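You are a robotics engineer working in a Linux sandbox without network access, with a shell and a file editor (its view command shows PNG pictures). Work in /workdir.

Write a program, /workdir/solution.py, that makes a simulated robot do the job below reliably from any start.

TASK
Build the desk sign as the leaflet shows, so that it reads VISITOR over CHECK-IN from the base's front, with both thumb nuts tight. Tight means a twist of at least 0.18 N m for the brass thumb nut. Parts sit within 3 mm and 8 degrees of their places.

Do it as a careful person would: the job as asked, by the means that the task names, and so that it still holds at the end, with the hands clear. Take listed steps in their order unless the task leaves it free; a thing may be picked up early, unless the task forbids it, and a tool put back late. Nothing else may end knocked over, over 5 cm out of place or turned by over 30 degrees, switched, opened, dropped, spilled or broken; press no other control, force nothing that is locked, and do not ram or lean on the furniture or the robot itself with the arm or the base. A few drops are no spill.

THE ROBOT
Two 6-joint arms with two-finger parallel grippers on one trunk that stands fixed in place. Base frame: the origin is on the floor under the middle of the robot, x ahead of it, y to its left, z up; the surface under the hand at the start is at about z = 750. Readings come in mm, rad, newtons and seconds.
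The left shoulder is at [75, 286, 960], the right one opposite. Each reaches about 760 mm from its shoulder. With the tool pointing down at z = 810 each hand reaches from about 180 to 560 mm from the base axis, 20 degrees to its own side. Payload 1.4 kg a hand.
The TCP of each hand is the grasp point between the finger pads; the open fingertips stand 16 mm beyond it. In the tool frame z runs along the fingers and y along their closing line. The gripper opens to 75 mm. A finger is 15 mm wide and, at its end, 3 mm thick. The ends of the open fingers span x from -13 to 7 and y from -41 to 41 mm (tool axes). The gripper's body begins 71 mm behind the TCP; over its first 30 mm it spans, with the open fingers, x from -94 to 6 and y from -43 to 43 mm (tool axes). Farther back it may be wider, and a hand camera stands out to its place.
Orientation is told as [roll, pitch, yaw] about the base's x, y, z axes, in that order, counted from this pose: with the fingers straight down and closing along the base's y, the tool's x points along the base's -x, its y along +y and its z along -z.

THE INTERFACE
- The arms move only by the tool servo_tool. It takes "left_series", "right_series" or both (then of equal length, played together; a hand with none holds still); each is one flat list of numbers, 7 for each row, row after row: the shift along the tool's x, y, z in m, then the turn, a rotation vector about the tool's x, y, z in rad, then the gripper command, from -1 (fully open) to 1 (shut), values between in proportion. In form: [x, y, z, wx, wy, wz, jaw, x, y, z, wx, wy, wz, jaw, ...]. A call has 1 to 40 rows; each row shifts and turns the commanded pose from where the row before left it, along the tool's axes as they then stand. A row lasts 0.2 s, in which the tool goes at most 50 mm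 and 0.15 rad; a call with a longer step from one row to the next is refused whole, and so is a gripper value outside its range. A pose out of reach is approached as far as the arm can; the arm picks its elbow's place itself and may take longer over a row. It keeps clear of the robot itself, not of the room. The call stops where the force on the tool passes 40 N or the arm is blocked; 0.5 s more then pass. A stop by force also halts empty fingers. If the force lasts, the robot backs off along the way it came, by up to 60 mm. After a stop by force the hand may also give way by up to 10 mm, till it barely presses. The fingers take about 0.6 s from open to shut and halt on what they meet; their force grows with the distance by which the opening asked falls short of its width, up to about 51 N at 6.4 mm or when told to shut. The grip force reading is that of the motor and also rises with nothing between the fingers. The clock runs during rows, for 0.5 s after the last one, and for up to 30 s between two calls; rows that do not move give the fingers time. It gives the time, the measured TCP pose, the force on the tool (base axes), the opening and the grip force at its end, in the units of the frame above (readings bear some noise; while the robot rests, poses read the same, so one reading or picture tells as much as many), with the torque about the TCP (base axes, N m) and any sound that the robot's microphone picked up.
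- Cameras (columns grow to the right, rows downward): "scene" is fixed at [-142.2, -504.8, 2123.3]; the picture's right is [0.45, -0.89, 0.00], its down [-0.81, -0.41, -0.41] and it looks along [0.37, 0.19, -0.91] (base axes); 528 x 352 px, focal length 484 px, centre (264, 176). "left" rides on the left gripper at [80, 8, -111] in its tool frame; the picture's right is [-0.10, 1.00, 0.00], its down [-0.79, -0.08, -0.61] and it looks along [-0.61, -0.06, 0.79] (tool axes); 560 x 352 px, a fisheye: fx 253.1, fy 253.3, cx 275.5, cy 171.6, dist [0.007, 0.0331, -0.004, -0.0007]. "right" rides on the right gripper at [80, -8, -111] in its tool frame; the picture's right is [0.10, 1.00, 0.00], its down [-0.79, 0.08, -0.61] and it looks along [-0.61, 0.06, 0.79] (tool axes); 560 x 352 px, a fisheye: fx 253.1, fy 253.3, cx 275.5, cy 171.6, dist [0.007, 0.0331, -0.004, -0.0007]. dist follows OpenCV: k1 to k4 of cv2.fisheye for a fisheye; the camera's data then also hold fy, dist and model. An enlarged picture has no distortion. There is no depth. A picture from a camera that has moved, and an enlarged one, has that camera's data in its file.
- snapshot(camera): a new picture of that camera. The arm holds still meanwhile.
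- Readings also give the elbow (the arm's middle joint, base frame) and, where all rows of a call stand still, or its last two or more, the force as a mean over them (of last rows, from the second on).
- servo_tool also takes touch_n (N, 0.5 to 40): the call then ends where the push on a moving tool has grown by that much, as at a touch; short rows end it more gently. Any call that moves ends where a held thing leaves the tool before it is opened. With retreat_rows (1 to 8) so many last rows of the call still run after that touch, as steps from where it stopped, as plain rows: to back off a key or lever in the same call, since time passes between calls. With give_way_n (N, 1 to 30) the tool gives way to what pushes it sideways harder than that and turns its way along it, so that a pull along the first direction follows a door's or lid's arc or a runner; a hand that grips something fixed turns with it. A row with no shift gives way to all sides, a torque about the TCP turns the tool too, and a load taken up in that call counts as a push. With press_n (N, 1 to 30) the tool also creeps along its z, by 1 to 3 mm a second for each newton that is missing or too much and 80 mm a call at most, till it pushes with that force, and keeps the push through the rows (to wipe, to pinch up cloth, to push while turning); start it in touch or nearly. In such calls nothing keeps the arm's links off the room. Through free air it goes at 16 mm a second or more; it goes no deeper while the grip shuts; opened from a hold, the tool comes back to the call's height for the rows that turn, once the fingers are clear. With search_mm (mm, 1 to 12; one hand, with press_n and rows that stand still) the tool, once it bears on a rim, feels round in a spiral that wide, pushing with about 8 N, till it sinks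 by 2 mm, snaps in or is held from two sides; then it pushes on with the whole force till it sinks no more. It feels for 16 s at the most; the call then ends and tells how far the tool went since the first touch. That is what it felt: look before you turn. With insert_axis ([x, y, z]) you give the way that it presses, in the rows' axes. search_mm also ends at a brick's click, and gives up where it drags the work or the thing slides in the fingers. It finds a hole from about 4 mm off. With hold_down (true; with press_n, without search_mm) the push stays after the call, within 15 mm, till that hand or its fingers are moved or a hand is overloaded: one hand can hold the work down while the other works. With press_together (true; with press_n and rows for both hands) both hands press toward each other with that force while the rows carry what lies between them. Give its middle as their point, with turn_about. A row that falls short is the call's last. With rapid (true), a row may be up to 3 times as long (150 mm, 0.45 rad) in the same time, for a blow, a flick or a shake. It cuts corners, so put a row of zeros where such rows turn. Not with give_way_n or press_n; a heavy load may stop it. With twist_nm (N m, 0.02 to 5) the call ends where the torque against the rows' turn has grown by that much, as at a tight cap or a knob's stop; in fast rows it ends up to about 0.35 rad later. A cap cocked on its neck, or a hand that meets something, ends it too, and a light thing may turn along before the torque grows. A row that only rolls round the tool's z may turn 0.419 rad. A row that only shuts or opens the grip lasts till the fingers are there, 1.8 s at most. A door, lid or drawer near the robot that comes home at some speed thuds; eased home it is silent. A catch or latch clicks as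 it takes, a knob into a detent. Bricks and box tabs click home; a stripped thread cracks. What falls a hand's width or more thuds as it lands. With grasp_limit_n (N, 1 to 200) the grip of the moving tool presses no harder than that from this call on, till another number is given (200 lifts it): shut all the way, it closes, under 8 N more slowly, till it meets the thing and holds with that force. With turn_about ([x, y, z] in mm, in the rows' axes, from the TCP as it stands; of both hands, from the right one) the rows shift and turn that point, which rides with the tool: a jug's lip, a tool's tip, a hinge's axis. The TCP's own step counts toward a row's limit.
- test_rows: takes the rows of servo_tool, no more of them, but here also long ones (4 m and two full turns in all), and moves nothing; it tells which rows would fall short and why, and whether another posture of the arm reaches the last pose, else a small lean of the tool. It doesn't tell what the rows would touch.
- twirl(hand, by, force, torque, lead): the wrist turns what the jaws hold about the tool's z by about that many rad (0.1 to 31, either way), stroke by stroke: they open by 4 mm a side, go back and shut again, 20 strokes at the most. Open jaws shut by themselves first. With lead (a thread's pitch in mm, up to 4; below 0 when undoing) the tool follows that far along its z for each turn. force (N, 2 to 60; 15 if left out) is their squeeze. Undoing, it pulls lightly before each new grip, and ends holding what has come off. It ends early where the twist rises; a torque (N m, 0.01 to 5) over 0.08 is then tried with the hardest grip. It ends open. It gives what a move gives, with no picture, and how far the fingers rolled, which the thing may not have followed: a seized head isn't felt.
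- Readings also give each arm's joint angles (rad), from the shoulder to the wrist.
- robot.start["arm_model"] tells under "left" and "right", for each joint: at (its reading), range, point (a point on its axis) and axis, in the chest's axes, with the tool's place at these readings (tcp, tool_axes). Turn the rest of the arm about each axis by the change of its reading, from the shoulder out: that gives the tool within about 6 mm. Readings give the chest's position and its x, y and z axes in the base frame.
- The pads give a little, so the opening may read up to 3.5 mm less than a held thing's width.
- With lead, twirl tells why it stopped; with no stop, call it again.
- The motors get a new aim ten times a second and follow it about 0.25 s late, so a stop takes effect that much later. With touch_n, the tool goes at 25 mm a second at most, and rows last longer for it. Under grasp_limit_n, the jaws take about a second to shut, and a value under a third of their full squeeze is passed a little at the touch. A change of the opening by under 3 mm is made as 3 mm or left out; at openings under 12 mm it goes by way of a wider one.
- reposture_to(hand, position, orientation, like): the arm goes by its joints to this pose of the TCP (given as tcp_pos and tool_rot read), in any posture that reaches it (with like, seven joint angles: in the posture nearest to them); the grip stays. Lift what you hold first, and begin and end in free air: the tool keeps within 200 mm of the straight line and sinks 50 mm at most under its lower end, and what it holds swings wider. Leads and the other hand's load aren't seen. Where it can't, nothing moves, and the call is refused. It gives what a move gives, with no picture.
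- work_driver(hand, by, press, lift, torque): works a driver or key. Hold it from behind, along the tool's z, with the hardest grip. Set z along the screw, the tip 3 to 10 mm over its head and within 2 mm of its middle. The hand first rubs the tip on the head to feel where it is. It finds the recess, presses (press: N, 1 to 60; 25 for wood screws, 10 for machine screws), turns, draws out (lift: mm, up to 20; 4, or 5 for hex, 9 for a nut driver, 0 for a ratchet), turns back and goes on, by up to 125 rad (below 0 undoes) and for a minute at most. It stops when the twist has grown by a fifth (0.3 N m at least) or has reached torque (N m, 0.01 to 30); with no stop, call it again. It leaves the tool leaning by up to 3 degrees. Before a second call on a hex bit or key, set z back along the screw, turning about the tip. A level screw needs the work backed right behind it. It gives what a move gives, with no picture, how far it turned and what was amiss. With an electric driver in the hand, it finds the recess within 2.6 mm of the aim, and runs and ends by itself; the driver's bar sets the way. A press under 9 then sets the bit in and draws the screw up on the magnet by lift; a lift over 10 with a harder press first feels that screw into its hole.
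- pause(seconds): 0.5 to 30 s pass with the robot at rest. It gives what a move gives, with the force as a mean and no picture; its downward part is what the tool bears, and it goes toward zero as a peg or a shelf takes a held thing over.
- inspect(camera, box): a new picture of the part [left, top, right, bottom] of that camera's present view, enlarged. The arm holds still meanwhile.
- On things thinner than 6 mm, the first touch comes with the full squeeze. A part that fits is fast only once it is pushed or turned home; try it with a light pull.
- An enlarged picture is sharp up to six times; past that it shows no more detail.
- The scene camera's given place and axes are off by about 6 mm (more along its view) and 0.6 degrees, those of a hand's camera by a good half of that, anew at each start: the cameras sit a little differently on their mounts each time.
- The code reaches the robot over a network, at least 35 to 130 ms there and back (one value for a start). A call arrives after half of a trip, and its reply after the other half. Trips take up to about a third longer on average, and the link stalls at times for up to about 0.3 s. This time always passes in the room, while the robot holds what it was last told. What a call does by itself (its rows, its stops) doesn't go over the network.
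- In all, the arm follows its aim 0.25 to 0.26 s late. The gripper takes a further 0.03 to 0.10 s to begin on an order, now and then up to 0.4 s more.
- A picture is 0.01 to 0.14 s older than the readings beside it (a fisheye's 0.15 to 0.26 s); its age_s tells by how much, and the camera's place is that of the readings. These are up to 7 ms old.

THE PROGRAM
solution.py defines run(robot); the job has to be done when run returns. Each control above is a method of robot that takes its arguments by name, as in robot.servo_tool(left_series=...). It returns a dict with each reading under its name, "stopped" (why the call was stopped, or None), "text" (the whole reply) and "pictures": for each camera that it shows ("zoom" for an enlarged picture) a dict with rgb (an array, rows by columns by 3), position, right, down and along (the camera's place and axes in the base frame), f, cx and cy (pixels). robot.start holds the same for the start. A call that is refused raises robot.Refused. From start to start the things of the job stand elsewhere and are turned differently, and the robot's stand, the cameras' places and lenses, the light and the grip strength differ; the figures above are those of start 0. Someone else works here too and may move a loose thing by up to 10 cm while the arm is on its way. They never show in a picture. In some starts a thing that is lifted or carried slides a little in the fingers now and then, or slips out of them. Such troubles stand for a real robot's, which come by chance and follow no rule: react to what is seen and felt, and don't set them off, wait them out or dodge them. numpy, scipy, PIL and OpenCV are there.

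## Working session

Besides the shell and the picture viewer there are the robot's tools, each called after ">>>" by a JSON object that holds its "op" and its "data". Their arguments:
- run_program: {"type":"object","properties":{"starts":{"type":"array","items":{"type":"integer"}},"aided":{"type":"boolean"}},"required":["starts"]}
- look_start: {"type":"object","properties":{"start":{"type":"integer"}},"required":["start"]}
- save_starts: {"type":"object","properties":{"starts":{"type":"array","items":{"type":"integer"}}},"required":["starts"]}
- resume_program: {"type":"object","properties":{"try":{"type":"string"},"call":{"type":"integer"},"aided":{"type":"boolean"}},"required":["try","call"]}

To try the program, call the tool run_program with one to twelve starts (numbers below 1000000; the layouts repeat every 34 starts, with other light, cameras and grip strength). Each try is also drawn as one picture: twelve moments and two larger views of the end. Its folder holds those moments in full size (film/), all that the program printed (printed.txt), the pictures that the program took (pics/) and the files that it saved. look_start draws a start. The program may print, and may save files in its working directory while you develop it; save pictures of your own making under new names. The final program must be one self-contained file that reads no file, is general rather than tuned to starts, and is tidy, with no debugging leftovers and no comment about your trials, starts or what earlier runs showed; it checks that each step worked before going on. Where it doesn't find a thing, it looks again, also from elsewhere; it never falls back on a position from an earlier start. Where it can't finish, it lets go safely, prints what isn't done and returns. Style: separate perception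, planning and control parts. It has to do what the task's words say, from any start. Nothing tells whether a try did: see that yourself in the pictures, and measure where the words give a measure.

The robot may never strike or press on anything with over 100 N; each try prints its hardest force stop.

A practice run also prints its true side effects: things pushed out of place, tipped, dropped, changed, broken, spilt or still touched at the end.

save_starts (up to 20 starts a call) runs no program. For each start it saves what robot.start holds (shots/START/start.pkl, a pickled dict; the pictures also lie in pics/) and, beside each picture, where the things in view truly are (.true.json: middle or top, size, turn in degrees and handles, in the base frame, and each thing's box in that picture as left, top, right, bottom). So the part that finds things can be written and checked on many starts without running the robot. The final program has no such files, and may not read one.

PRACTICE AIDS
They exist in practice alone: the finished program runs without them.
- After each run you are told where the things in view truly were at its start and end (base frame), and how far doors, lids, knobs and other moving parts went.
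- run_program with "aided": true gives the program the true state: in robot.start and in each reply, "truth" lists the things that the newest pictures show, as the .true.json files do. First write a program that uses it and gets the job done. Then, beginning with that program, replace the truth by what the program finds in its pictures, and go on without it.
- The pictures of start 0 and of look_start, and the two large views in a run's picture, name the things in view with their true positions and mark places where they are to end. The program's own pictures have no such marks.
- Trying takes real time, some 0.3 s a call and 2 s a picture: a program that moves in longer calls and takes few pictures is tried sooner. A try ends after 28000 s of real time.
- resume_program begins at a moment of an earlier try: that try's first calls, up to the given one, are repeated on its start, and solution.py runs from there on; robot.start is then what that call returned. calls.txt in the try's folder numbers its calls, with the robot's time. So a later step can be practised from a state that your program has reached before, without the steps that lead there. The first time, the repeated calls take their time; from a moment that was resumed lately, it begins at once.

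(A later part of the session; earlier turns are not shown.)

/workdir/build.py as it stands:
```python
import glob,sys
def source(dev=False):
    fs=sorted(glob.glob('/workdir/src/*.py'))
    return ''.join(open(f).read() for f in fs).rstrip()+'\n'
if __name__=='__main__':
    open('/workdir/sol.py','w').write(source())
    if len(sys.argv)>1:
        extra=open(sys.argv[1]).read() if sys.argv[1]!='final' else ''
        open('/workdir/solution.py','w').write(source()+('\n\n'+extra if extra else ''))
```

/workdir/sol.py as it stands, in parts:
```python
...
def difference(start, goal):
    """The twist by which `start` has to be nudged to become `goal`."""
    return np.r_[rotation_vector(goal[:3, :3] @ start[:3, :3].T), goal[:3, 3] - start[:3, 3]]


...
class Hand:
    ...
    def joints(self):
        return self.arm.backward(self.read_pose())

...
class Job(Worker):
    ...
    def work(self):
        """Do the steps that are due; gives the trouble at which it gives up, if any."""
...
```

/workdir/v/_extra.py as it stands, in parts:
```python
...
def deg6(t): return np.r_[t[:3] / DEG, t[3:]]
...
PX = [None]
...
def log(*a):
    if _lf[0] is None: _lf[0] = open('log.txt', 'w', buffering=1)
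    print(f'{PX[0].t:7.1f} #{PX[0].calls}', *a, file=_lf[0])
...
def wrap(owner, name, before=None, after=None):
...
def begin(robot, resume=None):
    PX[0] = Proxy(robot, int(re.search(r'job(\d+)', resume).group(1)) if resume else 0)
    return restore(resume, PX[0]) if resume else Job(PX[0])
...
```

```bash
cd /workdir && cat devlog.py e8.py mk.sh lg.sh w.sh ed.py
```

```text
# ---- dev logging (appended after devx)
import traceback, json, zlib
LOG = []
class Proxy:
    def __init__(s, robot, calls=0):
        s._r, s.calls, s.t, s.start, s.Refused = robot, calls, robot.start['t'], robot.start, robot.Refused
    def __getattr__(s, n):
        f = getattr(s._r, n)
        def g(**k):
            s.calls += 1
            r = f(**k); s.t = r.get('t', s.t) or s.t
            if r.get('stopped') or re.search('thud|click|crack|sound|hear', r['text']): log('  REPLY', r['text'][:300].replace('\n', ' | '))
            return r
        return g
PX = [None]
_lf = [None]
def log(*a):
    if _lf[0] is None: _lf[0] = open('log.txt', 'w', buffering=1)
    print(f'{PX[0].t:7.1f} #{PX[0].calls}', *a, file=_lf[0])
def nm(t): return f"{type(t).__name__}{getattr(t,'letter','') or ''}@{t.place.round().astype(int)}"
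def pz(p): return f"{p[:3,3].round(1)} z{p[2,:3].round(2)} yaw{heading(p[:3,0] if abs(p[2,0])<.8 else p[:3,2])/DEG:.0f}"
def gs(g): return f"w{g.width:.0f} z{np.round(g.tool[:3,2],2)} tip{transform(g.tool,(0,0,16)).round()} c{g.cost:.1f}" + (' SKEW' if g.entry is not g.tool else '')
def wrap(owner, name, before=None, after=None):
    f = owner[name] if isinstance(owner, dict) else getattr(owner, name)
    def g(*a, **k):
        c = before(*a, **k) if before else None
        r = f(*a, **k)
        if after: after(r, c, *a, **k)
        return r
    g.__name__ = name
    owner.__setitem__(name, g) if isinstance(owner, dict) else setattr(owner, name, g)
def dbg(p, things, tag):
    k = 2 if p.distortion is not None else 1
    im = cv2.resize((255 * (p.rgb[..., ::-1] / 255.)**.75).astype('u1'), None, fx=k, fy=k, interpolation=cv2.INTER_CUBIC)
    for t in things:
        e = t.outline(transform(inverse(t.pose), p.eye))
        for uv in p.project(transform(t.pose, e.points)):
            if np.abs(uv).max() < 2000: cv2.circle(im, tuple(int(round(v * 16)) for v in (uv + .5) * k - .5), 12, (0, 255, 0), -1, cv2.LINE_AA, 4)
    cv2.putText(im, f'#{PX[0].calls} {tag}', (5, 15), 0, .5, (0, 255, 255))
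    cv2.imwrite(f'd{PX[0].calls:04d}_{tag.split()[0]}.jpg', im)
_ti = Trouble.__init__
def _tinit(s, m, thing=None):
    _ti(s, m, thing); log('TROUBLE', m, thing and nm(thing), '<', ' '.join(f.name for f in traceback.extract_stack()[-9:-1][::-1] if f.name != 'g'))
Trouble.__init__ = _tinit
FIT = [0]
wrap(globals(), 'refine', None, lambda r, c, *a, **k: FIT.__setitem__(0, r))
def _conf(self, thing, pictures):
    before = thing.pose; keep('confirm', self, thing, *pictures)
    r = _conf0(self, thing, pictures)
    d = deg6(difference(before, thing.pose)); log(f'  confirm {nm(thing)} fit {FIT[0]:.2f}', d.round(1), 'OK' if r else 'NOT THERE', len(pictures))
    if pictures and (FIT[0] < .7 or np.abs(d).max() > 3 or not r): dbg(pictures[0], [thing], 'confirm')
    return r
_conf0 = Scene.confirm; Scene.confirm = _conf
def keep(tag, *things):
    for p in things:
        if isinstance(p, Picture): p.masks = {}
    import io; b = io.BytesIO(); _P(b).dump(things); open(f'k{PX[0].calls:04d}_{tag}.pkl', 'wb').write(b.getvalue())
def _fih(thing, grip, picture, others):
    keep('hand', thing, grip, picture, others)
    try:
        r = _fih0(thing, grip, picture, others); fit = agreement([picture.sight(thing, 1, others)]); d = deg6(difference(grip, r))
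        log(f'  in hand fit {fit:.2f} (tool axes)', d.round(1))
        if fit < .7 or np.abs(d).max() > 3: dbg(picture, [thing], 'hand')
        return r
    except Trouble:
        dbg(picture, [thing], 'hand'); raise
_fih0 = find_in_hand; find_in_hand = _fih
def _seen(r, c, self, thing, picture, *w): log(f'  as_seen fit {FIT[0]:.2f}', deg6(difference(thing.pose, r.pose)).round(1)[2:])
wrap(Scene, 'as_seen', None, _seen)
def _rise(r, c, self, thing, point, host, picture):
    keep('rise', self, thing, point, host, picture)
    log(f'  rise {nm(thing)} {r:.1f} fit {FIT[0]:.2f}')
    if abs(r) > 1.5 or FIT[0] < .6 or not isinstance(thing, Tile): dbg(picture, [thing, host], 'rise')
wrap(Scene, 'rise', None, _rise)
def _sits(r, c, self, thing, host, picture):
    log(f'  sits {nm(thing)} {r} {OFF[0]}')
    if not r: keep('sits', self, thing, host, picture); dbg(picture, [thing, host], 'sits')
OFF = [0]
wrap(globals(), 'letter_offset', None, lambda r, *a: OFF.__setitem__(0, r))
wrap(Scene, 'sits', None, _sits)
wrap(Scene, 'find_sign', lambda s, p: (keep('sign', s, *p), s.base.pose)[1], lambda r, c, s, p: log(' SIGN', deg6(difference(c, s.base.pose)).round(1)))
wrap(Worker, 'lay_down', lambda s, h: log(' LAY DOWN'))
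wrap(globals(), 'read_face', None, lambda r, c, tile, picture, others: log('  read', nm(tile), r))
wrap(Worker, 'study', lambda s, t: t.pose, lambda r, c, s, t: log('  study', nm(t), pz(c), '->', pz(t.pose), f'fit {FIT[0]:.2f}'))
wrap(Worker, 'pick', lambda s, h, t, g: log(' pick', h.side, nm(t), pz(t.pose), gs(g)), lambda r, c, s, h, t, g: log(f'  held gap {h.gap}'))
wrap(Worker, 'set_down', None, lambda r, c, s, h, p, st=None: log(' set down', nm(p.thing), pz(p.thing.pose)))
wrap(Worker, 'search', lambda s, k, p=None: log(' search', k.__name__, p), lambda r, c, s, *a: log(' now', [nm(t) for t in s.scene.loose]))
wrap(Scene, 'update', lambda s, p: keep('update', s, *p))
wrap(globals(), 'fit_at', lambda k, p, s, o, plain=False, wobble=None: keep('study', k, s, o, *p) if len(p) < 4 and p and p[0].distortion is None else None, lambda r, *a, **k: FIT.__setitem__(0, r[0]))
wrap(Hand, 'trim', None, lambda r, c, h, g, *a: log(f'   trim {r:.1f}') if r > 1.5 else None)
wrap(Worker, 'survey', lambda s: log(' survey'))
wrap(Worker, 'get_bearings', None, lambda r, c, s: log('scene', '\n   '.join(f'{type(t).__name__} {pz(t.pose)}' for t in s.scene.things())))
wrap(Seating, 'push', None, lambda r, c, s, *a, **k: log('  seat', a[-1][2], 'W' * (len(a[-1]) > 3), s.felt().round(1)))
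wrap(Seating, 'touch_down', None, lambda r, c, s: log('  touched', s.felt().round(1), 'side', s.slot.side))
wrap(Mounting, 'push', None, lambda r, c, s, *a, **k: log('  mount', s.felt().round(1), 'gap', s.hand.gap))
wrap(Threading, 'push', None, lambda r, c, s, *a: log('  thread', s.felt().round(1), 'gap', s.hand.gap, 'M', s.hand.twist, len(a[1])))
wrap(Screwing, 'turn', None, lambda r, c, s, y: log(f'  turn {s.yaw/DEG:.1f} (aim {y[-1]/DEG:.1f}) M {s.hand.twist} gap {s.hand.gap} at', (s.hand.tool[:3, 3] - s.tip).round(1)))
wrap(Screwing, 'tighten', lambda s: log(' tighten', np.round(s.friction, 2)), lambda r, c, s: log(' tight', r))
def save(job, path):
    robots = [h.__dict__.pop('robot') for h in job.hands.values()]
    readings = [h.reading for h in job.hands.values()]
    for h in job.hands.values(): h.reading = {k: v for k, v in h.reading.items() if k != 'pictures'}; h.lens.masks = {}
    steps = job.__dict__.pop('steps')
    rgbs = [h.lens.rgb for h in job.hands.values()]
    for h in job.hands.values(): h.lens.rgb = np.zeros_like(h.lens.rgb)
    import io; b = io.BytesIO(); _P(b).dump(job); open(path, 'wb').write(zlib.compress(b.getvalue(), 1))
    job.steps = steps
    for h, r, d, rgb in zip(job.hands.values(), robots, readings, rgbs): h.robot, h.reading, h.lens.rgb = r, d, rgb
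def restore(path, robot):
    import io; job = _U(io.BytesIO(zlib.decompress(open(path, 'rb').read()))).load()
    for h in job.hands.values(): h.robot = robot
    keep = dict(job.__dict__); wi = Worker.__init__; Worker.__init__ = lambda s, r: None
    Job.__init__(job, robot); Worker.__init__ = wi; job.__dict__.update(keep); job.__dict__.setdefault('stuck_with', None)
    return job
def _step(name):
    def before(s, *a):
        log('STEP', name, *a); save(s, f'job{PX[0].calls:04d}.pkl')
    wrap(Job, name, before)
    f = getattr(Job, name)
    def g(*a):
        try: return f(*a)
        except Trouble: raise
        except Exception: log('ERROR', traceback.format_exc()); print(traceback.format_exc()[-400:]); raise
    setattr(Job, name, g)
for _name in ('put_tile', 'check_row', 'put_rail', 'start_nut', 'tighten_nut', 'recover'): _step(_name)
def begin(robot, resume=None):
    PX[0] = Proxy(robot, int(re.search(r'job(\d+)', resume).group(1)) if resume else 0)
    return restore(resume, PX[0]) if resume else Job(PX[0])
LIMIT, RESUME, MAXTR = 4500, None, 8
class Enough(BaseException): pass
def run(robot):
    res = RESUME.get(start_number()) if RESUME else None
    job = begin(robot, res); t0 = PX[0].t; n = [0]
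    if not res:
        shots = []; wrap(Hand, 'look', None, lambda r, c, h: shots.append(r) if job.scene is None else None)
        def keep0(r, c, s):
            for p in shots: p.masks = {}
            dump(dict(scene=job.scene, arms={k: h.arm for k, h in job.hands.items()}, survey=shots), 'survey0.pkl')
        wrap(Worker, 'read_letters', lambda s, t: (keep0(0, 0, s), shots.clear()) if shots else None)
    def check(s, *a):
        if PX[0].t - t0 > LIMIT: raise Enough()
    for name in ('put_tile', 'put_rail', 'start_nut', 'tighten_nut'): wrap(Job, name, check)
    def count(s):
        n[0] += 1
        if n[0] > MAXTR: raise Enough()
    wrap(Job, 'recover', count)
    try:
        trouble = job.work(); job.leave()
        print('trouble:', trouble)
    except Enough:
        pass
    except Exception:
        log(traceback.format_exc()); print(traceback.format_exc()[-500:])
    due = job.steps_due()
    print(f't {PX[0].t:.0f} recoveries {n[0]} due {len(due)}', due[0][0] if due else '')
#!/bin/bash
cd /workdir; cat devx.py devlog.py $1 > v/_extra.py; python build.py v/_extra.py; python -c "import ast;ast.parse(open('solution.py').read())"
#!/bin/bash
# lg.sh RUN START [pattern]
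f=$(ls -d /workdir/runs/$1_start$2)/log.txt
grep -E "${3:-TROUBLE|STEP|REPLY|search|study|Error|survey}" $f | cut -c1-${4:-170}
#!/bin/bash
# w.sh RUN START from to [width]
awk -v a=$3 -v b=$4 '{n=substr($2,2)+0} $2~/^#/ && n>=a && n<=b' /workdir/runs/$1_start$2/log.txt | cut -c1-${5:-200} | grep -vE "  seat|as_seen|  sits|touched"
def sub(f,a,b):
    import glob
    f=glob.glob('/workdir/src/'+f+'*')[0]
    s=open(f).read(); assert s.count(a)==1,(f,a,s.count(a)); open(f,'w').write(s.replace(a,b))
```

```bash
cd /workdir && for s in 35 46 49; do echo == $s; grep -B2 -A2 -E "trim ([3-9]|[1-9][0-9])\." runs/034_start$s/log.txt | cut -c1-150 | head -60; done; cat e9.py
```

```text
== 35
  159.1 #75   held gap 12.2
  161.6 #77   in hand fit 0.97 (tool axes) [ 0.   1.5 -0.  -0.2 -0.2  1.1]
  165.9 #79    trim 3.1
  172.0 #83  set down TileC@[ 292 -308  774] [ 292. -308.  774.] z[0. 0. 1.] yaw-30
  172.0 #83  pick right TileC@[ 292 -308  774] [ 292. -308.  774.] z[0. 0. 1.] yaw-30 w12 z[ 0.    0.64 -0.77] tip[ 0. -4.  5.] c0.5
--
  213.5 #104  pick right TileH@[ 449 -500  779] [ 449.3 -500.   778.7] z[0. 0. 1.] yaw-0 w12 z[ 0. -0. -1.] tip[0. 0. 0.] c0.0
  222.7 #106   confirm TileH@[ 452 -499  779] fit 0.90 [ 0.   0.  -0.1  2.5  1.4  0.1] OK 1
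  230.7 #110    trim 3.0
  233.9 #112   held gap 12.2
  237.2 #114   in hand fit 0.90 (tool axes) [ 0.   1.4  0.  -3.1  0.7  0.7]
--
  376.4 #179  pick left TileC@[316 134 774] [315.5 133.9 774. ] z[0. 0. 1.] yaw-158 w12 z[ 0. -0. -1.] tip[0. 0. 0.] c0.0
  388.8 #182   confirm TileC@[315 135 774] fit 0.93 [ 0.  -0.   0.8 -0.1  0.7  0.2] OK 1
  396.6 #186    trim 3.1
  399.7 #188   held gap 12.4
  405.2 #190   in hand fit 0.94 (tool axes) [-0.   0.7 -0.  -1.8 -0.9  1.2]
--
 1105.7 #516  pick right TileV@[402 205 763] [401.9 204.6 762.8] z[-0.94  0.    0.34] yaw-91 w30 z[ 0.5   0.   -0.87] tip[ 2.  0. -4.] c1.0
 1118.8 #519   confirm TileV@[404 200 763] fit 0.84 [ 0.   0.  -0.3  2.1 -4.8  0.2] OK 1
 1127.5 #523    trim 4.7
 1130.3 #525   held gap 29.4
 1135.5 #527   in hand fit 0.56 (tool axes) [ 0.   2.4 -0.   7.9  0.5  1.4]
 1140.1 #529    trim 17.2
 1146.7 #533  set down TileV@[292 -68 774] [292. -68. 774.] z[0. 0. 1.] yaw-60
 1146.7 #533  pick right TileV@[292 -68 774] [292. -68. 774.] z[0. 0. 1.] yaw-60 w12 z[ 0.    0.17 -0.98] tip[ 0. -1.  7.] c0.5
--
 1463.6 #684  pick right TileT@[363 253 774] [363.  253.5 774. ] z[ 0. -0.  1.] yaw-8 w12 z[ 0.    0.64 -0.77] tip[ 0. -4.  5.] c0.5
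 1470.0 #686   confirm TileT@[362 254 774] fit 0.96 [ 0.   0.   0.2 -1.1  1.  -0.1] OK 1
 1479.0 #690    trim 5.1
 1482.0 #692   held gap 12.2
 1488.1 #694   in hand fit 0.76 (tool axes) [-0.   0.6 -0.  -1.1 -0.3 -0.3]
--
 1583.9 #733  pick right Tile@[ 606 -457  773] [ 606.1 -457.3  772.5] z[-0.  0.  1.] yaw154 w30 z[-0.5   0.   -0.87] tip[ -6.   0. -10.] c0.5
 1590.0 #735   confirm Tile@[ 603 -458  773] fit 0.99 [-0.  -0.   0.  -2.6 -0.3  0.3] OK 1
 1598.0 #739    trim 3.5
 1601.0 #741   held gap 29.2
 1604.4 #743   in hand fit 0.73 (tool axes) [-0.   9.5  0.  -6.5  0.1  5.3]
 1610.5 #745    trim 4.0
 1616.7 #749  set down Tile@[ 568 -356  774] [ 568. -356.  774.] z[0. 0. 1.] yaw-150
 1628.0 #752   read Tile@[ 568 -356  774] (None, False)
--
 1727.6 #799  pick left TileR@[665 108 774] [664.5 107.6 774. ] z[-0. -0.  1.] yaw125 w30 z[-0.77  0.   -0.64] tip[-1.  0. -1.] c2.5
 1738.5 #802   confirm TileR@[665 112 774] fit 0.94 [ 0.  -0.   2.3  0.7  4.6  0. ] OK 1
 1747.0 #806    trim 3.0
 1749.9 #808   held gap 29.2
 1755.7 #810   in hand fit 0.94 (tool axes) [ 0.  -2.1  0.  -2.1  0.   3. ]
 1759.4 #812    trim 4.5
 1766.0 #816  set down TileR@[292 -68 774] [292. -68. 774.] z[0. 0. 1.] yaw60
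 1766.0 #816  pick right TileR@[292 -68 774] [292. -68. 774.] z[0. 0. 1.] yaw60 w12 z[ 0.    0.17 -0.98] tip[ 0. -8.  7.] c0.7
--
 1825.5 #846  pick right Rail@[ 504 -200  764] [ 503.7 -200.1  763.6] z[ 0. -0.  1.] yaw-0 w28 z[ 0.  0. -1.] tip[   0. -115.   -6.] c0.0
 1832.7 #848   confirm Rail@[ 504 -199  764] fit 0.97 [-0.  -0.  -0.1  0.6  1.   0. ] OK 1
 1840.1 #852    trim 4.8
 1843.1 #854   held gap 27.3
 1848.5 #857   in hand fit 0.77 (tool axes) [-0.   0.4  0.5  1.  -0.9  0.4]
--
 2292.9 #1016   held gap 24.4
 2296.2 #1018   in hand fit 0.73 (tool axes) [-0.   1.4 -0.1  1.3  0.2 -1.2]
 2300.1 #1020    trim 4.2
== 46
  394.0 #181   in hand fit 0.74 (tool axes) [ 0.   1.  -0.  -1.2 -0.2  0.6]
  394.0 #181   as_seen fit 0.73 [-0.1  0.9 -0.7  0.1]
  399.8 #184    trim 4.2
  401.8 #185   seat 1.0  [ 2.   4.2 -2.3]
  401.8 #186   in hand fit 0.78 (tool axes) [ 0.  -0.  -0.   0.1 -0.  -0.2]
--
  420.9 #194  pick right TileC@[300   0 774] [299.8  -0.5 774. ] z[-0. -0.  1.] yaw-64 w12 z[ 0.   -0.17 -0.98] tip[ 0. -4. 15.] c2.2
  428.5 #196   confirm TileC@[301  -4 774] fit 0.63 [ 0.   0.   0.5  1.6 -3.5 -0.2] OK 1
  437.5 #200    trim 3.9
  440.7 #202   held gap 11.7
  447.5 #204   in hand fit 0.76 (tool axes) [ 0.   1.9  0.  -1.3 -0.1  1.6]
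--
 1005.1 #476  pick right TileI@[ 425 -553  779] [ 424.6 -553.4  778.6] z[-0.  0.  1.] yaw-0 w12 z[ 0. -0. -1.] tip[0. 0. 0.] c0.0
 1013.3 #478   confirm TileI@[ 424 -552  778] fit 0.91 [ 0.  -0.   1.6 -0.2  1.1 -0.1] OK 1
 1021.5 #482    trim 3.8
 1024.7 #484   held gap 12.0
 1027.3 #486   in hand fit 0.94 (tool axes) [-0.   0.5  0.  -4.2  1.  -0.6]
--
 1269.5 #603  pick right TileO@[ 508 -500  774] [ 508. -500.  774.] z[0. 0. 1.] yaw-120 w12 z[ 0.    0.34 -0.94] tip[ 0. -7. -1.] c0.2
 1274.5 #605   confirm TileO@[ 508 -500  774] fit 0.95 [ 0.  -0.   1.2 -0.1  0.4 -0.1] OK 1
 1282.5 #609    trim 3.5
 1285.5 #611   held gap 12.3
 1291.1 #613   in hand fit 0.75 (tool axes) [-0.   1.3 -0.  -0.2  0.1 -0.3]
--
 1318.4 #627  pick left TileR@[545  72 774] [544.8  71.6 774. ] z[ 0. -0.  1.] yaw-16 w30 z[ 0.5   0.   -0.87] tip[ 2.  0. -4.] c1.0
 1329.3 #630   confirm TileR@[546  74 774] fit 0.97 [-0.  -0.   0.9  1.1  2.5 -0.2] OK 1
 1338.0 #634    trim 3.4
 1340.8 #636   held gap 29.1
 1344.1 #638   in hand fit 0.82 (tool axes) [-0.   0.4  0.   0.4  0.   0.4]
 1348.1 #640    trim 3.9
 1354.1 #644  set down TileR@[460 -44 774] [460. -44. 774.] z[0. 0. 1.] yaw-30
 1354.1 #644  pick right TileR@[460 -44 774] [460. -44. 774.] z[0. 0. 1.] yaw-30 w12 z[ 0.    0.34 -0.94] tip[ 0. -7. -1.] c0.2
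== 49
  139.4 #70  pick right TileC@[ 195 -355  756] [ 195.  -354.5  756. ] z[-1.  0.  0.] yaw-26 w30 z[ 0.98  0.   -0.17] tip[ 0.  0. -0.] c4.0
  148.0 #72   confirm TileC@[ 196 -355  756] fit 0.91 [ 0.  -0.  -0.6  1.4 -0.2  0.1] OK 1
  156.8 #76    trim 6.3
  160.6 #78   held gap 29.0
  164.1 #80   in hand fit 0.89 (tool axes) [ 0.  -0.3 -0.  -1.7 -0.   0.6]
  168.4 #82    trim 3.8
  175.4 #86  set down TileC@[ 220 -320  756] [ 220. -320.  756.] z[-1.  0.  0.] yaw-60
  175.4 #86  pick right TileC@[ 220 -320  756] [ 220. -320.  756.] z[-1.  0.  0.] yaw-60 w30 z[ 0.87  0.   -0.5 ] tip[-0.  0. 13.] c4.5
  179.0 #88   confirm TileC@[ 220 -322  757] fit 0.88 [-0.  -0.  -0.8 -0.3 -1.6  0.5] OK 1
  187.4 #92    trim 3.6
  191.2 #94   held gap 29.0
  199.3 #96   in hand fit 0.84 (tool axes) [-0.   0.5  0.   1.1  0.3  2.1]
--
  248.9 #119  pick right TileC@[520 136 774] [520. 136. 774.] z[0. 0. 1.] yaw-30 w12 z[ 0.    0.64 -0.77] tip[ 0. -4.  5.] c0.5
  262.4 #122   confirm TileC@[521 131 774] fit 0.83 [-0.  -0.  -2.6  0.6 -4.8 -0. ] OK 1
  272.0 #126    trim 3.0
  275.1 #128   held gap 11.8
  279.4 #130   in hand fit 0.89 (tool axes) [ 0.   0.5 -0.  -5.  -0.5  2.5]
--
  423.3 #188   held gap 12.2
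  427.7 #190   in hand fit 0.96 (tool axes) [ 0.   0.6 -0.  -0.5 -0.9 -0.4]
  431.8 #192    trim 3.1
  438.2 #196  set down Tile@[508  76 774] [508.  76. 774.] z[0. 0. 1.] yaw-60
  441.5 #198   read Tile@[508  76 774] ('E', False)
--
  692.2 #306   held gap 29.0
  700.0 #308   in hand fit 0.83 (tool axes) [ 0.   1.1  0.  -2.5 -0.1  0.3]
  704.7 #310    trim 3.6
  711.3 #314  set down Tile-@[220 -80 774] [220. -80. 774.] z[0. 0. 1.] yaw-60
  711.3 #314  pick right Tile-@[220 -80 774] [220. -80. 774.] z[0. 0. 1.] yaw-60 w12 z[ 0. -0. -1.] tip[ 0. -7.  7.] c0.7
--
 1081.1 #488  pick right TileS@[424 201 779] [424.  201.3 779. ] z[-0.  0.  1.] yaw1 w12 z[ 0.    0.64 -0.77] tip[ 0.  0. -1.] c0.0
 1085.8 #490   confirm TileS@[424 198 779] fit 0.95 [-0.   0.  -1.4  0.2 -3.5 -0. ] OK 1
 1094.1 #494    trim 7.3
 1097.2 #496   held gap 12.5
 1097.2 #496 TROUBLE the tile has turned in the fingers None < choose_side __init__ put_tile work run <module>
--
 1385.8 #631   held gap 12.2
 1390.9 #633   in hand fit 0.97 (tool axes) [-0.   0.9  0.  -1.6  0.4  1. ]
 1395.2 #635    trim 3.8
 1401.2 #639  set down TileR@[472   4 774] [472.   4. 774.] z[0. 0. 1.] yaw0
 1401.2 #639  pick right TileR@[472   4 774] [472.   4. 774.] z[0. 0. 1.] yaw0 w12 z[ 0.    0.34 -0.94] tip[ 0. -7. -1.] c0.2
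--
 1427.2 #649   in hand fit 0.83 (tool axes) [ 0.  -0.5 -0.  -2.6 -0.5  2.2]
 1427.2 #649   as_seen fit 0.59 [ 0.1  0.   1.  -0.3]
 1433.6 #652    trim 5.8
 1435.8 #653   seat 1.0  [ 2.9  4.1 -3.3]
 1435.8 #654   in hand fit 0.95 (tool axes) [ 0.   1.9 -0.  -0.5  0.   0.4]
RESUME = {43: '/workdir/runs/034_start43/job0122.pkl', 38: '/workdir/runs/034_start38/job0143.pkl'}
class Enough(BaseException): pass
def run(robot):
    job = begin(robot, RESUME[start_number()]); T = [None]
    wrap(Scene, 'confirm', None, lambda r, c, s, t, p: T.__setitem__(0, t))
    def before(h, postures, *a, **k): return h.joints, h.command - h.joints, h.band.copy()
    def after(r, c, h, postures, *a, **k):
        m = lambda v: (np.array(v) * 1000).round(1)
        log(h.side, 'from', c[0].round(3), 'lead', m(c[1]), 'band', m(c[2]))
        for p in postures: log('     way', m(p - c[0]))
        log('   miss', m(h.joints - postures[-1]), 'lead', m(h.command - h.joints), h.reading[h.side + '_joint angles'], h.tool[:3, 3].round(1), h.arm.true_tool(postures[-1])[:3, 3].round(1))
    wrap(Hand, 'follow', before, after)
    def stop(*a): raise Enough()
    wrap(Job, 'recover', stop); wrap(Hand, 'lift', stop)
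    try: job.work()
    except Enough: pass
```

```bash
cd /workdir && cat src/20_arm.py; cat src/70_plan.py | head -150
```

```text
# ======================================================================================
# Models: the arms
# ======================================================================================

SIZES = np.array([264.0, 252.24, 44.0, 0.0, 166.3])  # upper arm, forearm, from wrist to TCP
WRIST_LINK, ELBOW_BEND = 74.0, 1.811
JOINT_LOW = np.array([-2.2, -1.536, 0.035, -1.536, -1.536, -2.059])
JOINT_HIGH = np.array([2.2, 2.059, 3.054, 1.536, 1.536, 2.059])
HOME = np.array([0.0, 0.44, 1.44, 1.26, 0.0, 0.0])
MAX_GAP = 75.0


class Arm:
    """Kinematics of one arm, and how its true pose departs from the one that is read.

    Joints: azimuth, shoulder, elbow, wrist pitch, wrist roll, spin. The errors are joint
    offsets, the foot's tilt and the TCP's error at HOME, the camera's mount, sag under gravity,
    backlash and link sizes. The readings are zeroed at HOME by a shift of the whole arm.
    """

    OFFSET, FOOT, MOUNT, SAG, PLAY, SIZE = (slice(0, 6), slice(6, 12), slice(12, 18), slice(18, 24),
                                            slice(24, 30), slice(30, 35))
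    UNITS = np.repeat([DEG, 1.0, DEG, 1.0, DEG, 1.0], [9, 3, 3, 3, 12, 5])
    TYPICAL = UNITS * np.r_[(0, 0.5, 0, -0.5, 0, 0), (0.1, -0.95, 0, -0.3, 0.3, 1.5), np.zeros(6),
                            (0.32, 0, 0.07, 0.13, 0.7, -0.6), (-0.15, -0.06, -0.03, -0.05, -0.09, -0.07),
                            (1.2, 0.4, 0.6, 0, -1.9)]
    SPREAD = UNITS * np.r_[(0.5, 0.25, 0.45, 2.5, 2.0, 2.3), (0.25, 0.4, 0.2, 0.8, 0.8, 1.0),
                           (0.22, 0.24, 0.16, 2.2, 2.2, 4.3), (0.08, 0.25, 0.03, 0.06, 0.06, 0.2),
                           [0.025] * 6, (0.7, 0.7, 0.8, 0.6, 0.6)]

    def __init__(self, side, mount):
        self.side, self.mount = side, mount
        self.foot = np.array([60.0, -300.0 if side == "right" else 300.0, 960.0])
        self.assume(self.TYPICAL)

    def assume(self, errors):
        """Take these to be the arm's errors."""
        self.errors, self.sizes, self.zeroing = errors, SIZES + errors[self.SIZE], np.zeros(3)
        self.true_mount = self.mount @ twist_frame(errors[self.MOUNT])
        self.footing = frame(rotation(errors[self.FOOT][:3]), self.foot) @ shift(*-self.foot)
        self.zeroing = (self.forward(HOME) - self.true_tool(HOME))[:3, 3] + errors[self.FOOT][3:]
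        self.footing = shift(*self.zeroing) @ self.footing
        return self

    def carry(self, motion):
        """Change the errors so that the true poses follow a rigid motion of the room."""
        errors = self.errors.copy()
        errors[self.FOOT] = np.r_[rotation_vector(motion @ self.footing),
                                  (motion @ self.true_tool(HOME) - self.forward(HOME))[:3, 3]]
        self.assume(errors)

    @staticmethod
    def _slopes(joints):
        """How far the upper arm, the forearm and the wrist link point below the level."""
        return np.cumsum(joints[1:4]) - [np.pi / 2, ELBOW_BEND, np.pi / 2]

    def skeleton(self, joints, sizes=SIZES):
        """Places of the shoulder, the elbow and the two wrist joints."""
        slopes = self._slopes(joints)
        links = np.array([*sizes[:2], WRIST_LINK])
        out = 20 + np.r_[0, np.cumsum(links * np.cos(slopes))]
        down = np.r_[0, np.cumsum(links * np.sin(slopes))]
        return self.foot + np.c_[out * np.cos(joints[0]), out * np.sin(joints[0]), -down]

    def forward(self, joints, sizes=SIZES):
        pitch = self._slopes(joints)[2] - np.pi / 2
        axes = tool_down((0, 0, 0), joints[0], pitch, joints[4])[:3, :3] @ rot_z(joints[5])
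        return frame(axes, self.skeleton(joints, sizes)[3] + axes @ sizes[2:])

    def backward(self, poses, sizes=SIZES):
        """Joints for read poses, regardless of their ranges; NaN where they are too far."""
        axes, (upper, fore) = poses[..., :3, :3], sizes[:2]
        x, y, z = np.moveaxis(poses[..., :3, 3] - axes @ sizes[2:] - self.foot, -1, 0)
        azimuth = np.arctan2(y, x)
        cos, sin = np.cos(azimuth)[..., None], np.sin(azimuth)[..., None]
        ahead = cos * axes[..., 0, :] + sin * axes[..., 1, :]
        aside = cos * axes[..., 1, :] - sin * axes[..., 0, :]
        pitch = np.arctan2(-ahead[..., 2], -axes[..., 2, 2])
        roll, spin = np.arcsin(np.clip(aside[..., 2], -1, 1)), np.arctan2(aside[..., 0], aside[..., 1])
        out, down = np.hypot(x, y) - 20 + WRIST_LINK * np.sin(pitch), -z - WRIST_LINK * np.cos(pitch)
        cosine = (out**2 + down**2 - upper**2 - fore**2) / (2 * upper * fore)
        bend = np.arccos(np.where(np.abs(cosine) > 1, np.nan, cosine))
        shoulder = np.pi / 2 + np.arctan2(down, out) - np.arctan2(fore * np.sin(bend), upper + fore * cosine)
        elbow = bend - np.pi / 2 + ELBOW_BEND
        return np.stack([azimuth, shoulder, elbow, pitch + np.pi - shoulder - elbow, roll, spin], -1)

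    def point_rates(self, joints, point):
        """How fast a point of the tool moves with each joint."""
        places = [transform(self.forward(joints + step), point) for step in np.eye(7, 6) * 1e-4]
        return (np.array(places[:6]) - places[6]) / 1e-4

    def _stretch(self, joints):
        """The elbow's bend, and the zeroing's part along the arm as a share of its length."""
        along = self.zeroing[0] * np.cos(joints[..., 0]) + self.zeroing[1] * np.sin(joints[..., 0])
        return joints[..., 2] + np.pi / 2 - ELBOW_BEND, np.abs(along) / SIZES[:2].sum()

    def room(self, joints):
        """How far the joints are from the nearest end of range, or from too straight an elbow."""
        bend, share = self._stretch(joints)
        return np.minimum(np.minimum(joints - JOINT_LOW, JOINT_HIGH - joints).min(-1),
                          bend - np.maximum(0.14, np.sqrt(6 * share)))

    def _bending(self, joints, preload):
        """How far the joints truly lie beyond their readings. The zeroing acts through the
        elbow, and so falls short where that is nearly straight."""
        slopes = self._slopes(joints)
        upper, fore, hand = np.cos(slopes) * [1, 1, np.cos(joints[4])]
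        sideways = np.sin(slopes[2]) * np.sin(joints[4])
        loads = self.errors[self.SAG] * [upper, fore, hand, fore, hand, sideways]
        bend, share = self._stretch(joints)
        short = 2 * np.arccos(np.cos(bend / 2) * np.cos(share / np.sin(max(bend, 0.2) / 2))) - abs(bend)
        sag = np.array([0, loads[:3].sum() - 0.49 * short, loads[3] + short, loads[4] - 0.51 * short, loads[5], 0])
        return self.errors[self.OFFSET] + sag + self.errors[self.PLAY] * preload

    def true_tool(self, joints, preload=0.0):
        return self.footing @ self.forward(joints + self._bending(joints, preload), self.sizes)

    def true_camera(self, joints, preload=0.0):
        return self.true_tool(joints, preload) @ self.true_mount

    def camera_response(self, joints, preload):
        """The camera's twist, in its own axes, for one spread of each error."""
        back = inverse(self.true_camera(joints, preload))
        moved = [back @ copy.copy(self).assume(self.errors + step).true_camera(joints, preload)
                 for step in np.diag(self.SPREAD) * 0.01]
        return np.array([np.r_[rotation_vector(m), m[:3, 3]] for m in moved]).T / 0.01

    def _true_joints(self, tools):
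        return self.backward(inverse(self.footing) @ tools, self.sizes)

    def rough_joints(self, tools):
        """About the joint readings at which the tool truly has these poses."""
        return self._true_joints(tools) - self.errors[self.OFFSET]

    def joints_for(self, tool, preload=0.0, margin=0.03):
        """Joint readings at which the tool truly has this pose; None if out of reach."""
        bent = self._true_joints(tool)
        if np.isnan(bent).any():
            return None
        joints = bent - self.errors[self.OFFSET]
        for _ in range(8):
            joints, before = bent - self._bending(joints, preload), joints
            if np.abs(joints - before).max() < 0.003:
                break
        return joints if self.room(joints) > margin else None


def preload_of(command, joints):
    """To which side of its backlash each joint is driven, from -1 to 1."""
    return np.clip((command - joints) / 0.0015, -1, 1)


# ======================================================================================
# Planning: free space and routes
# ======================================================================================

APPROACHES, LIFTS = (70.0, 50.0, 35.0), (35.0, 20.0)
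TIGHT, ROOMY, GUARD = 2.0, 16.0, 8.0
LEVERS = np.array([400.0, 400.0, 350.0, 240.0, 170.0, 60.0])
CARRY_POSTURE = np.array([0.0, 0.1, 1.6, np.pi - 1.7, 0.0, 0.0])


def surface_points(solid, step):
    """Points on the faces of a solid that is a box, or two rectangles joined by planes."""
    corners = solid.corners.reshape(2, 2, 2, 3)
    shares = [np.linspace(0, 1, int(np.abs(np.diff(corners, axis=k)).max() / step) + 2) for k in range(3)]
    weights = [np.c_[1 - share, share] for share in shares]
    points = np.einsum("ia,jb,kc,abcx->ijkx", *weights, corners)
    outer = np.ones(points.shape[:3], bool)
    outer[1:-1, 1:-1, 1:-1] = False
    return points[outer]


@functools.lru_cache(maxsize=None)
def gripper_points(gap):
    """Points on the fingers, the body, the wrist and the camera, in the tool's frame."""
    *fingers, body, wrist = gripper_solids(gap)
    camera = [Solid.box((-12, -14, -130), (66, 14, -113)), Solid.box((64, -24, -141), (101, 24, -103))]
    rings = [circle(32, z, 12, (-44, 0)) for z in range(-200, -101, 25)]
    return np.concatenate([*(surface_points(finger, 7.0) for finger in fingers),
                           *(surface_points(piece, 9.0) for piece in [body, *camera]), *rings])


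def load_points(thing, grip):
    """Points on a held thing, in the tool's frame."""
    points = [s.corners if len(s.corners) > 8 else surface_points(s, 8.0) for s in thing.solids]
    return transform(grip, np.concatenate(points))


class Obstacles:
    """The desk and the convex pieces of some things, for quick questions of distance."""

    def __init__(self, things):
        pieces = [(thing.pose, solid) for thing in things for solid in thing.bulk]
        corners = [transform(pose, solid.corners) for pose, solid in pieces]
        self.low, self.high = np.array([(c.min(0), c.max(0)) for c in corners]).transpose(1, 0, 2)
        self.planes = [solid.planes @ inverse(pose) for pose, solid in pieces]

    def clearance(self, points, limit=40.0):
        """The least distance from the points to anything, up to a limit."""
        low, high = points.min(0), points.max(0)
        room = min(limit, low[2] - DESK)
        gaps = np.maximum(self.low - high, low - self.high).max(1)
        for k in np.flatnonzero(gaps < max(room, 0)):
            reach = max(room, 0)
            near = points[points[:, 2] < self.high[k, 2] + reach]
            near = near[np.all((near > self.low[k] - reach) & (near < self.high[k] + reach), 1)]
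            if len(near):
                room = min(room, (near @ self.planes[k][:, :3].T + self.planes[k][:, 3]).max(1).min())
        return room

    def room(self, tool, read, points, limit=40.0):
        """The same for points of a tool. The robot itself keeps a margin from its stand, and in
        that goes by the pose that it reads."""
        guarded = Stand.solids[0].distance(transform(read, points)).min() - GUARD
        return self.clearance(transform(tool, points), min(limit, guarded))

    def allow_links(self, arm, joints):
        skeleton = arm.skeleton(joints)
        return self.clearance(np.r_[np.linspace(skeleton[1], skeleton[2], 6), skeleton[3:]], 51.0) > 50

    def allow(self, arm, joints, points, needed):
        """Whether a posture keeps the tool's points that far from all, and the links clear."""
        return (self.room(arm.true_tool(joints), arm.forward(joints), points, needed + 1) > needed
                and self.allow_links(arm, joints))

    def allow_leg(self, arm, start, end, points, needed):
        """The same for the straight way between two postures."""
        count = int(np.abs((end - start) * [500, 500, 450, 300, 250, 200]).max() / 12) + 2
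        way = np.linspace(start, end, count)[np.argsort(np.arange(count) * 0.618 % 1)]
        return all(self.allow(arm, joints, points, needed) for joints in way)


def backed(tool, distance):
    return tool @ shift(0, 0, -distance)


def roomy_along(arm, joints, path, points, obstacles):
    """The postures of a path that are in roomy space, as far as it is no tighter than its start;
    each with its number."""
    needed = min(obstacles.room(arm.true_tool(joints), arm.forward(joints), points) - 1.5, ROOMY)
    for number, posture in enumerate(path):
        if posture is None or arm.room(posture) < 0.01 or not obstacles.allow_leg(
                arm, joints, posture, points, needed):
            return
        if obstacles.allow(arm, posture, points, ROOMY):
            yield number, posture
        joints = posture


def ways_up(arm, joints, points, obstacles):
    """Ways upward from a posture into roomy space, as (cost, postures)."""
    tool, heights = arm.true_tool(joints), (20, 45, 75, 110, 150, 190)
    inward = -unit(np.r_[(tool[:3, 3] - arm.foot)[:2], 0])
    ways = [(0.0, [joints])] if obstacles.allow(arm, joints, points, ROOMY) else []
    for lean in (0.0, 0.7, -0.4):
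        path = (arm.joints_for(shift(*(height * (UP + lean * inward))) @ tool) for height in heights)
        ways += [(heights[k] * (1 + abs(lean)), [joints, posture])
                 for k, posture in roomy_along(arm, joints, path, points, obstacles)]
    for cost, way in list(ways):
        high = CARRY_POSTURE.copy()
        high[[0, 5]] = way[-1][[0, 5]]
        ways.append((cost + 400, [*way, high]))
    return ways


def ways_out(arm, joints, points, obstacles):
    """Ways that first leave a posture in any direction and then go upward."""
    ways = ways_up(arm, joints, points, obstacles)
    directions = unit(np.random.default_rng(0).normal((0, -0.7, 0, 0, 0, 0), 1, (150, 6))) / LEVERS
    paths = (joints + np.outer((15, 35, 60, 90), direction) for direction in directions)
    exits = (found[-1][1] for found in (list(roomy_along(arm, joints, path, points, obstacles))
                                        for path in paths) if found)
    for posture in itertools.islice(exits, 4):
        ways += [(cost + 100, [joints, *way]) for cost, way in ways_up(arm, posture, points, obstacles)]
    return ways


def plan_route(arm, start, goal, points, obstacles):
    """The lowest clear route between two postures, as a list of postures; None if none."""
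    @functools.lru_cache(maxsize=None)
    def clear(first, second):
        return obstacles.allow_leg(arm, np.array(first), np.array(second), points, ROOMY)

    for escapes in (ways_up, ways_out):
        pairs = itertools.product(*(escapes(arm, end, points, obstacles) for end in (start, goal)))
        for (_, up), (_, down) in sorted(pairs, key=lambda pair: pair[0][0] + pair[1][0]):
            legs = [*(way[-2:] for way in (up, down) if way[-1][1] == CARRY_POSTURE[1]), (up[-1], down[-1])]
            if all(clear(*map(tuple, leg)) for leg in legs):
                return [*up[1:], *down[::-1]]
    return None


# ======================================================================================
# Planning: where to look from
# ======================================================================================

SURVEY = {
    "left": [(440, 220, 975, 95, 0, -10), (270, 160, 985, 75, 0, 0), (380, 40, 975, 40, 0, -12),
             (290, 30, 985, -15, 0, -10), (260, 130, 960, -80, 0, 0), (450, 130, 960, -90, -15, 10),
```

```bash
cd /workdir && cat > e10.py <<'EOF'
class Enough(BaseException): pass
def run(robot):
    job = begin(robot, None); t0 = PX[0].t
    IN = [False]
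    m = lambda v: (np.array(v) * 1000).round(1)
    def before(h, postures, *a, **k): return h.joints, h.command - h.joints, h.band.copy(), h.anchored.copy()
    def after(r, c, h, postures, *a, **k):
        if IN[0] is not False:
            log('     want', m(postures[-1] - c[0]), 'got', m(h.joints - c[0]), 'lead0', m(c[1]), 'lead1', m(h.command - h.joints), 'anch', c[3])
            log('     err', deg6(difference(h.tool, IN[0])).round(1), 'F', h.reading[h.side + '_wrist_force'])
    wrap(Hand, 'follow', before, after)
    def tb(h, g, *a):
        IN[0] = g; log('   TRIM', h.side, a, 'joints', h.joints.round(2), 'band', m(h.band), 'err', deg6(difference(h.tool, g)).round(1))
    wrap(Hand, 'trim', tb, lambda r, c, *a: IN.__setitem__(0, False))
    def check(s, *a):
        if PX[0].t - t0 > 420: raise Enough()
    wrap(Job, 'put_tile', check)
    try: job.work()
    except Enough: pass
EOF
./mk.sh e10.py
```

```text
(no output)
```

>>> {"op": "run_program", "data": {"starts": [35,49]}}

```text
start 35: the program ran to its end; ended at 2632 s after 1243 calls; force stops 0; side effects: none; picture: runs/037_start35/film.png
truly, at the start (base frame, mm): slotted rail middle [566.0, -200.0, 771.0], turned -90.0 degrees; top rail middle [504.0, -200.0, 769.0], turned -90.0 degrees; letter c tile middle [317.0, 134.0, 774.0], turned 112.0 degrees; letter h tile middle [449.0, -500.0, 779.0], turned -90.0 degrees; letter e tile middle [592.0, 69.0, 774.0], turned -85.0 degrees; letter c tile middle [289.0, -284.0, 774.0], turned -141.0 degrees; letter k tile middle [661.0, -454.0, 774.0], turned -179.0 degrees; dash tile middle [276.0, 36.0, 774.0], turned 118.0 degrees; letter i tile middle [450.0, 100.0, 779.0], turned -90.0 degrees; letter n tile middle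 [278.0, -498.0, 774.0], turned -106.0 degrees; letter v tile middle [401.0, 201.0, 764.0], turned 180.0 degrees; letter i tile middle [524.0, -552.0, 779.0], turned -90.0 degrees; letter s tile middle [525.0, 152.0, 779.0], turned -90.0 degrees; letter i tile middle [273.0, -642.0, 774.0], turned -148.0 degrees; letter t tile middle [363.0, 254.0, 774.0], turned -98.0 degrees; letter o tile middle [606.0, -459.0, 774.0], turned 64.0 degrees
truly, at the end (base frame, mm): slotted rail middle [409.0, -199.0, 821.0], turned -90.0 degrees; top rail middle [411.0, -199.0, 875.0], turned -90.0 degrees; letter c tile middle [409.0, -183.0, 789.0], turned -90.0 degrees; letter h tile middle [409.0, -115.0, 789.0], turned -90.0 degrees; letter e tile middle [409.0, -148.0, 789.0], turned -90.0 degrees; letter c tile middle [409.0, -80.0, 789.0], turned -91.0 degrees; letter k tile middle [409.0, -217.0, 789.0], turned -90.0 degrees; dash tile middle [409.0, -250.0, 789.0], turned -90.0 degrees; letter i tile middle [409.0, -284.0, 789.0], turned -91.0 degrees; letter n tile middle [409.0, -318.0, 789.0], turned -89.0 degrees; letter v tile middle [409.0, -97.0, 845.0], turned -90.0 degrees; letter i tile middle [409.0, -131.0, 845.0], turned -90.0 degrees; letter s tile middle [409.0, -165.0, 845.0], turned -90.0 degrees; letter i tile middle [409.0, -199.0, 845.0], turned -90.0 degrees; letter t tile middle [409.0, -233.0, 845.0], turned -90.0 degrees; letter o tile middle [409.0, -267.0, 845.0], turned -89.0 degrees

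start 49: the program ran to its end; ended at 3052 s after 1362 calls; force stops 0; side effects: none; picture: runs/037_start49/film.png
truly, at the start (base frame, mm): slotted rail middle [466.0, -150.0, 771.0], turned -90.0 degrees; top rail middle [404.0, -150.0, 769.0], turned -90.0 degrees; letter c tile middle [350.0, 202.0, 779.0], turned -90.0 degrees; letter h tile middle [349.0, -450.0, 779.0], turned -90.0 degrees; letter e tile middle [544.0, 281.0, 774.0], turned 146.0 degrees; letter c tile middle [196.0, -354.0, 756.0], turned -116.0 degrees; letter k tile middle [410.0, -348.0, 774.0], turned 29.0 degrees; dash tile middle [308.0, 303.0, 774.0], turned -4.0 degrees; letter i tile middle [350.0, 150.0, 779.0], turned -90.0 degrees; letter n tile middle [349.0, -398.0, 779.0], turned -90.0 degrees; letter v tile middle [199.0, 57.0, 774.0], turned -25.0 degrees; letter i tile middle [424.0, -502.0, 779.0], turned -90.0 degrees; letter s tile middle [425.0, 202.0, 779.0], turned -90.0 degrees; letter i tile middle [280.0, -600.0, 774.0], turned -98.0 degrees; letter t tile middle [350.0, 98.0, 779.0], turned -90.0 degrees; letter o tile middle [485.0, -367.0, 774.0], turned -167.0 degrees
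truly, at the end (base frame, mm): slotted rail middle [310.0, -149.0, 821.0], turned -90.0 degrees; top rail middle [309.0, -149.0, 875.0], turned -90.0 degrees; letter c tile middle [309.0, -132.0, 789.0], turned -91.0 degrees; letter h tile middle [310.0, -64.0, 789.0], turned -91.0 degrees; letter e tile middle [309.0, -99.0, 789.0], turned -91.0 degrees; letter c tile middle [310.0, -30.0, 789.0], turned -89.0 degrees; letter k tile middle [309.0, -167.0, 789.0], turned -90.0 degrees; dash tile middle [309.0, -201.0, 789.0], turned -91.0 degrees; letter i tile middle [309.0, -234.0, 789.0], turned -91.0 degrees; letter n tile middle [309.0, -268.0, 789.0], turned -90.0 degrees; letter v tile middle [309.0, -47.0, 845.0], turned -90.0 degrees; letter i tile middle [309.0, -81.0, 845.0], turned -90.0 degrees; letter s tile middle [309.0, -115.0, 845.0], turned -90.0 degrees; letter i tile middle [309.0, -149.0, 845.0], turned -90.0 degrees; letter t tile middle [309.0, -183.0, 845.0], turned -90.0 degrees; letter o tile middle [309.0, -216.0, 845.0], turned -90.0 degrees
```

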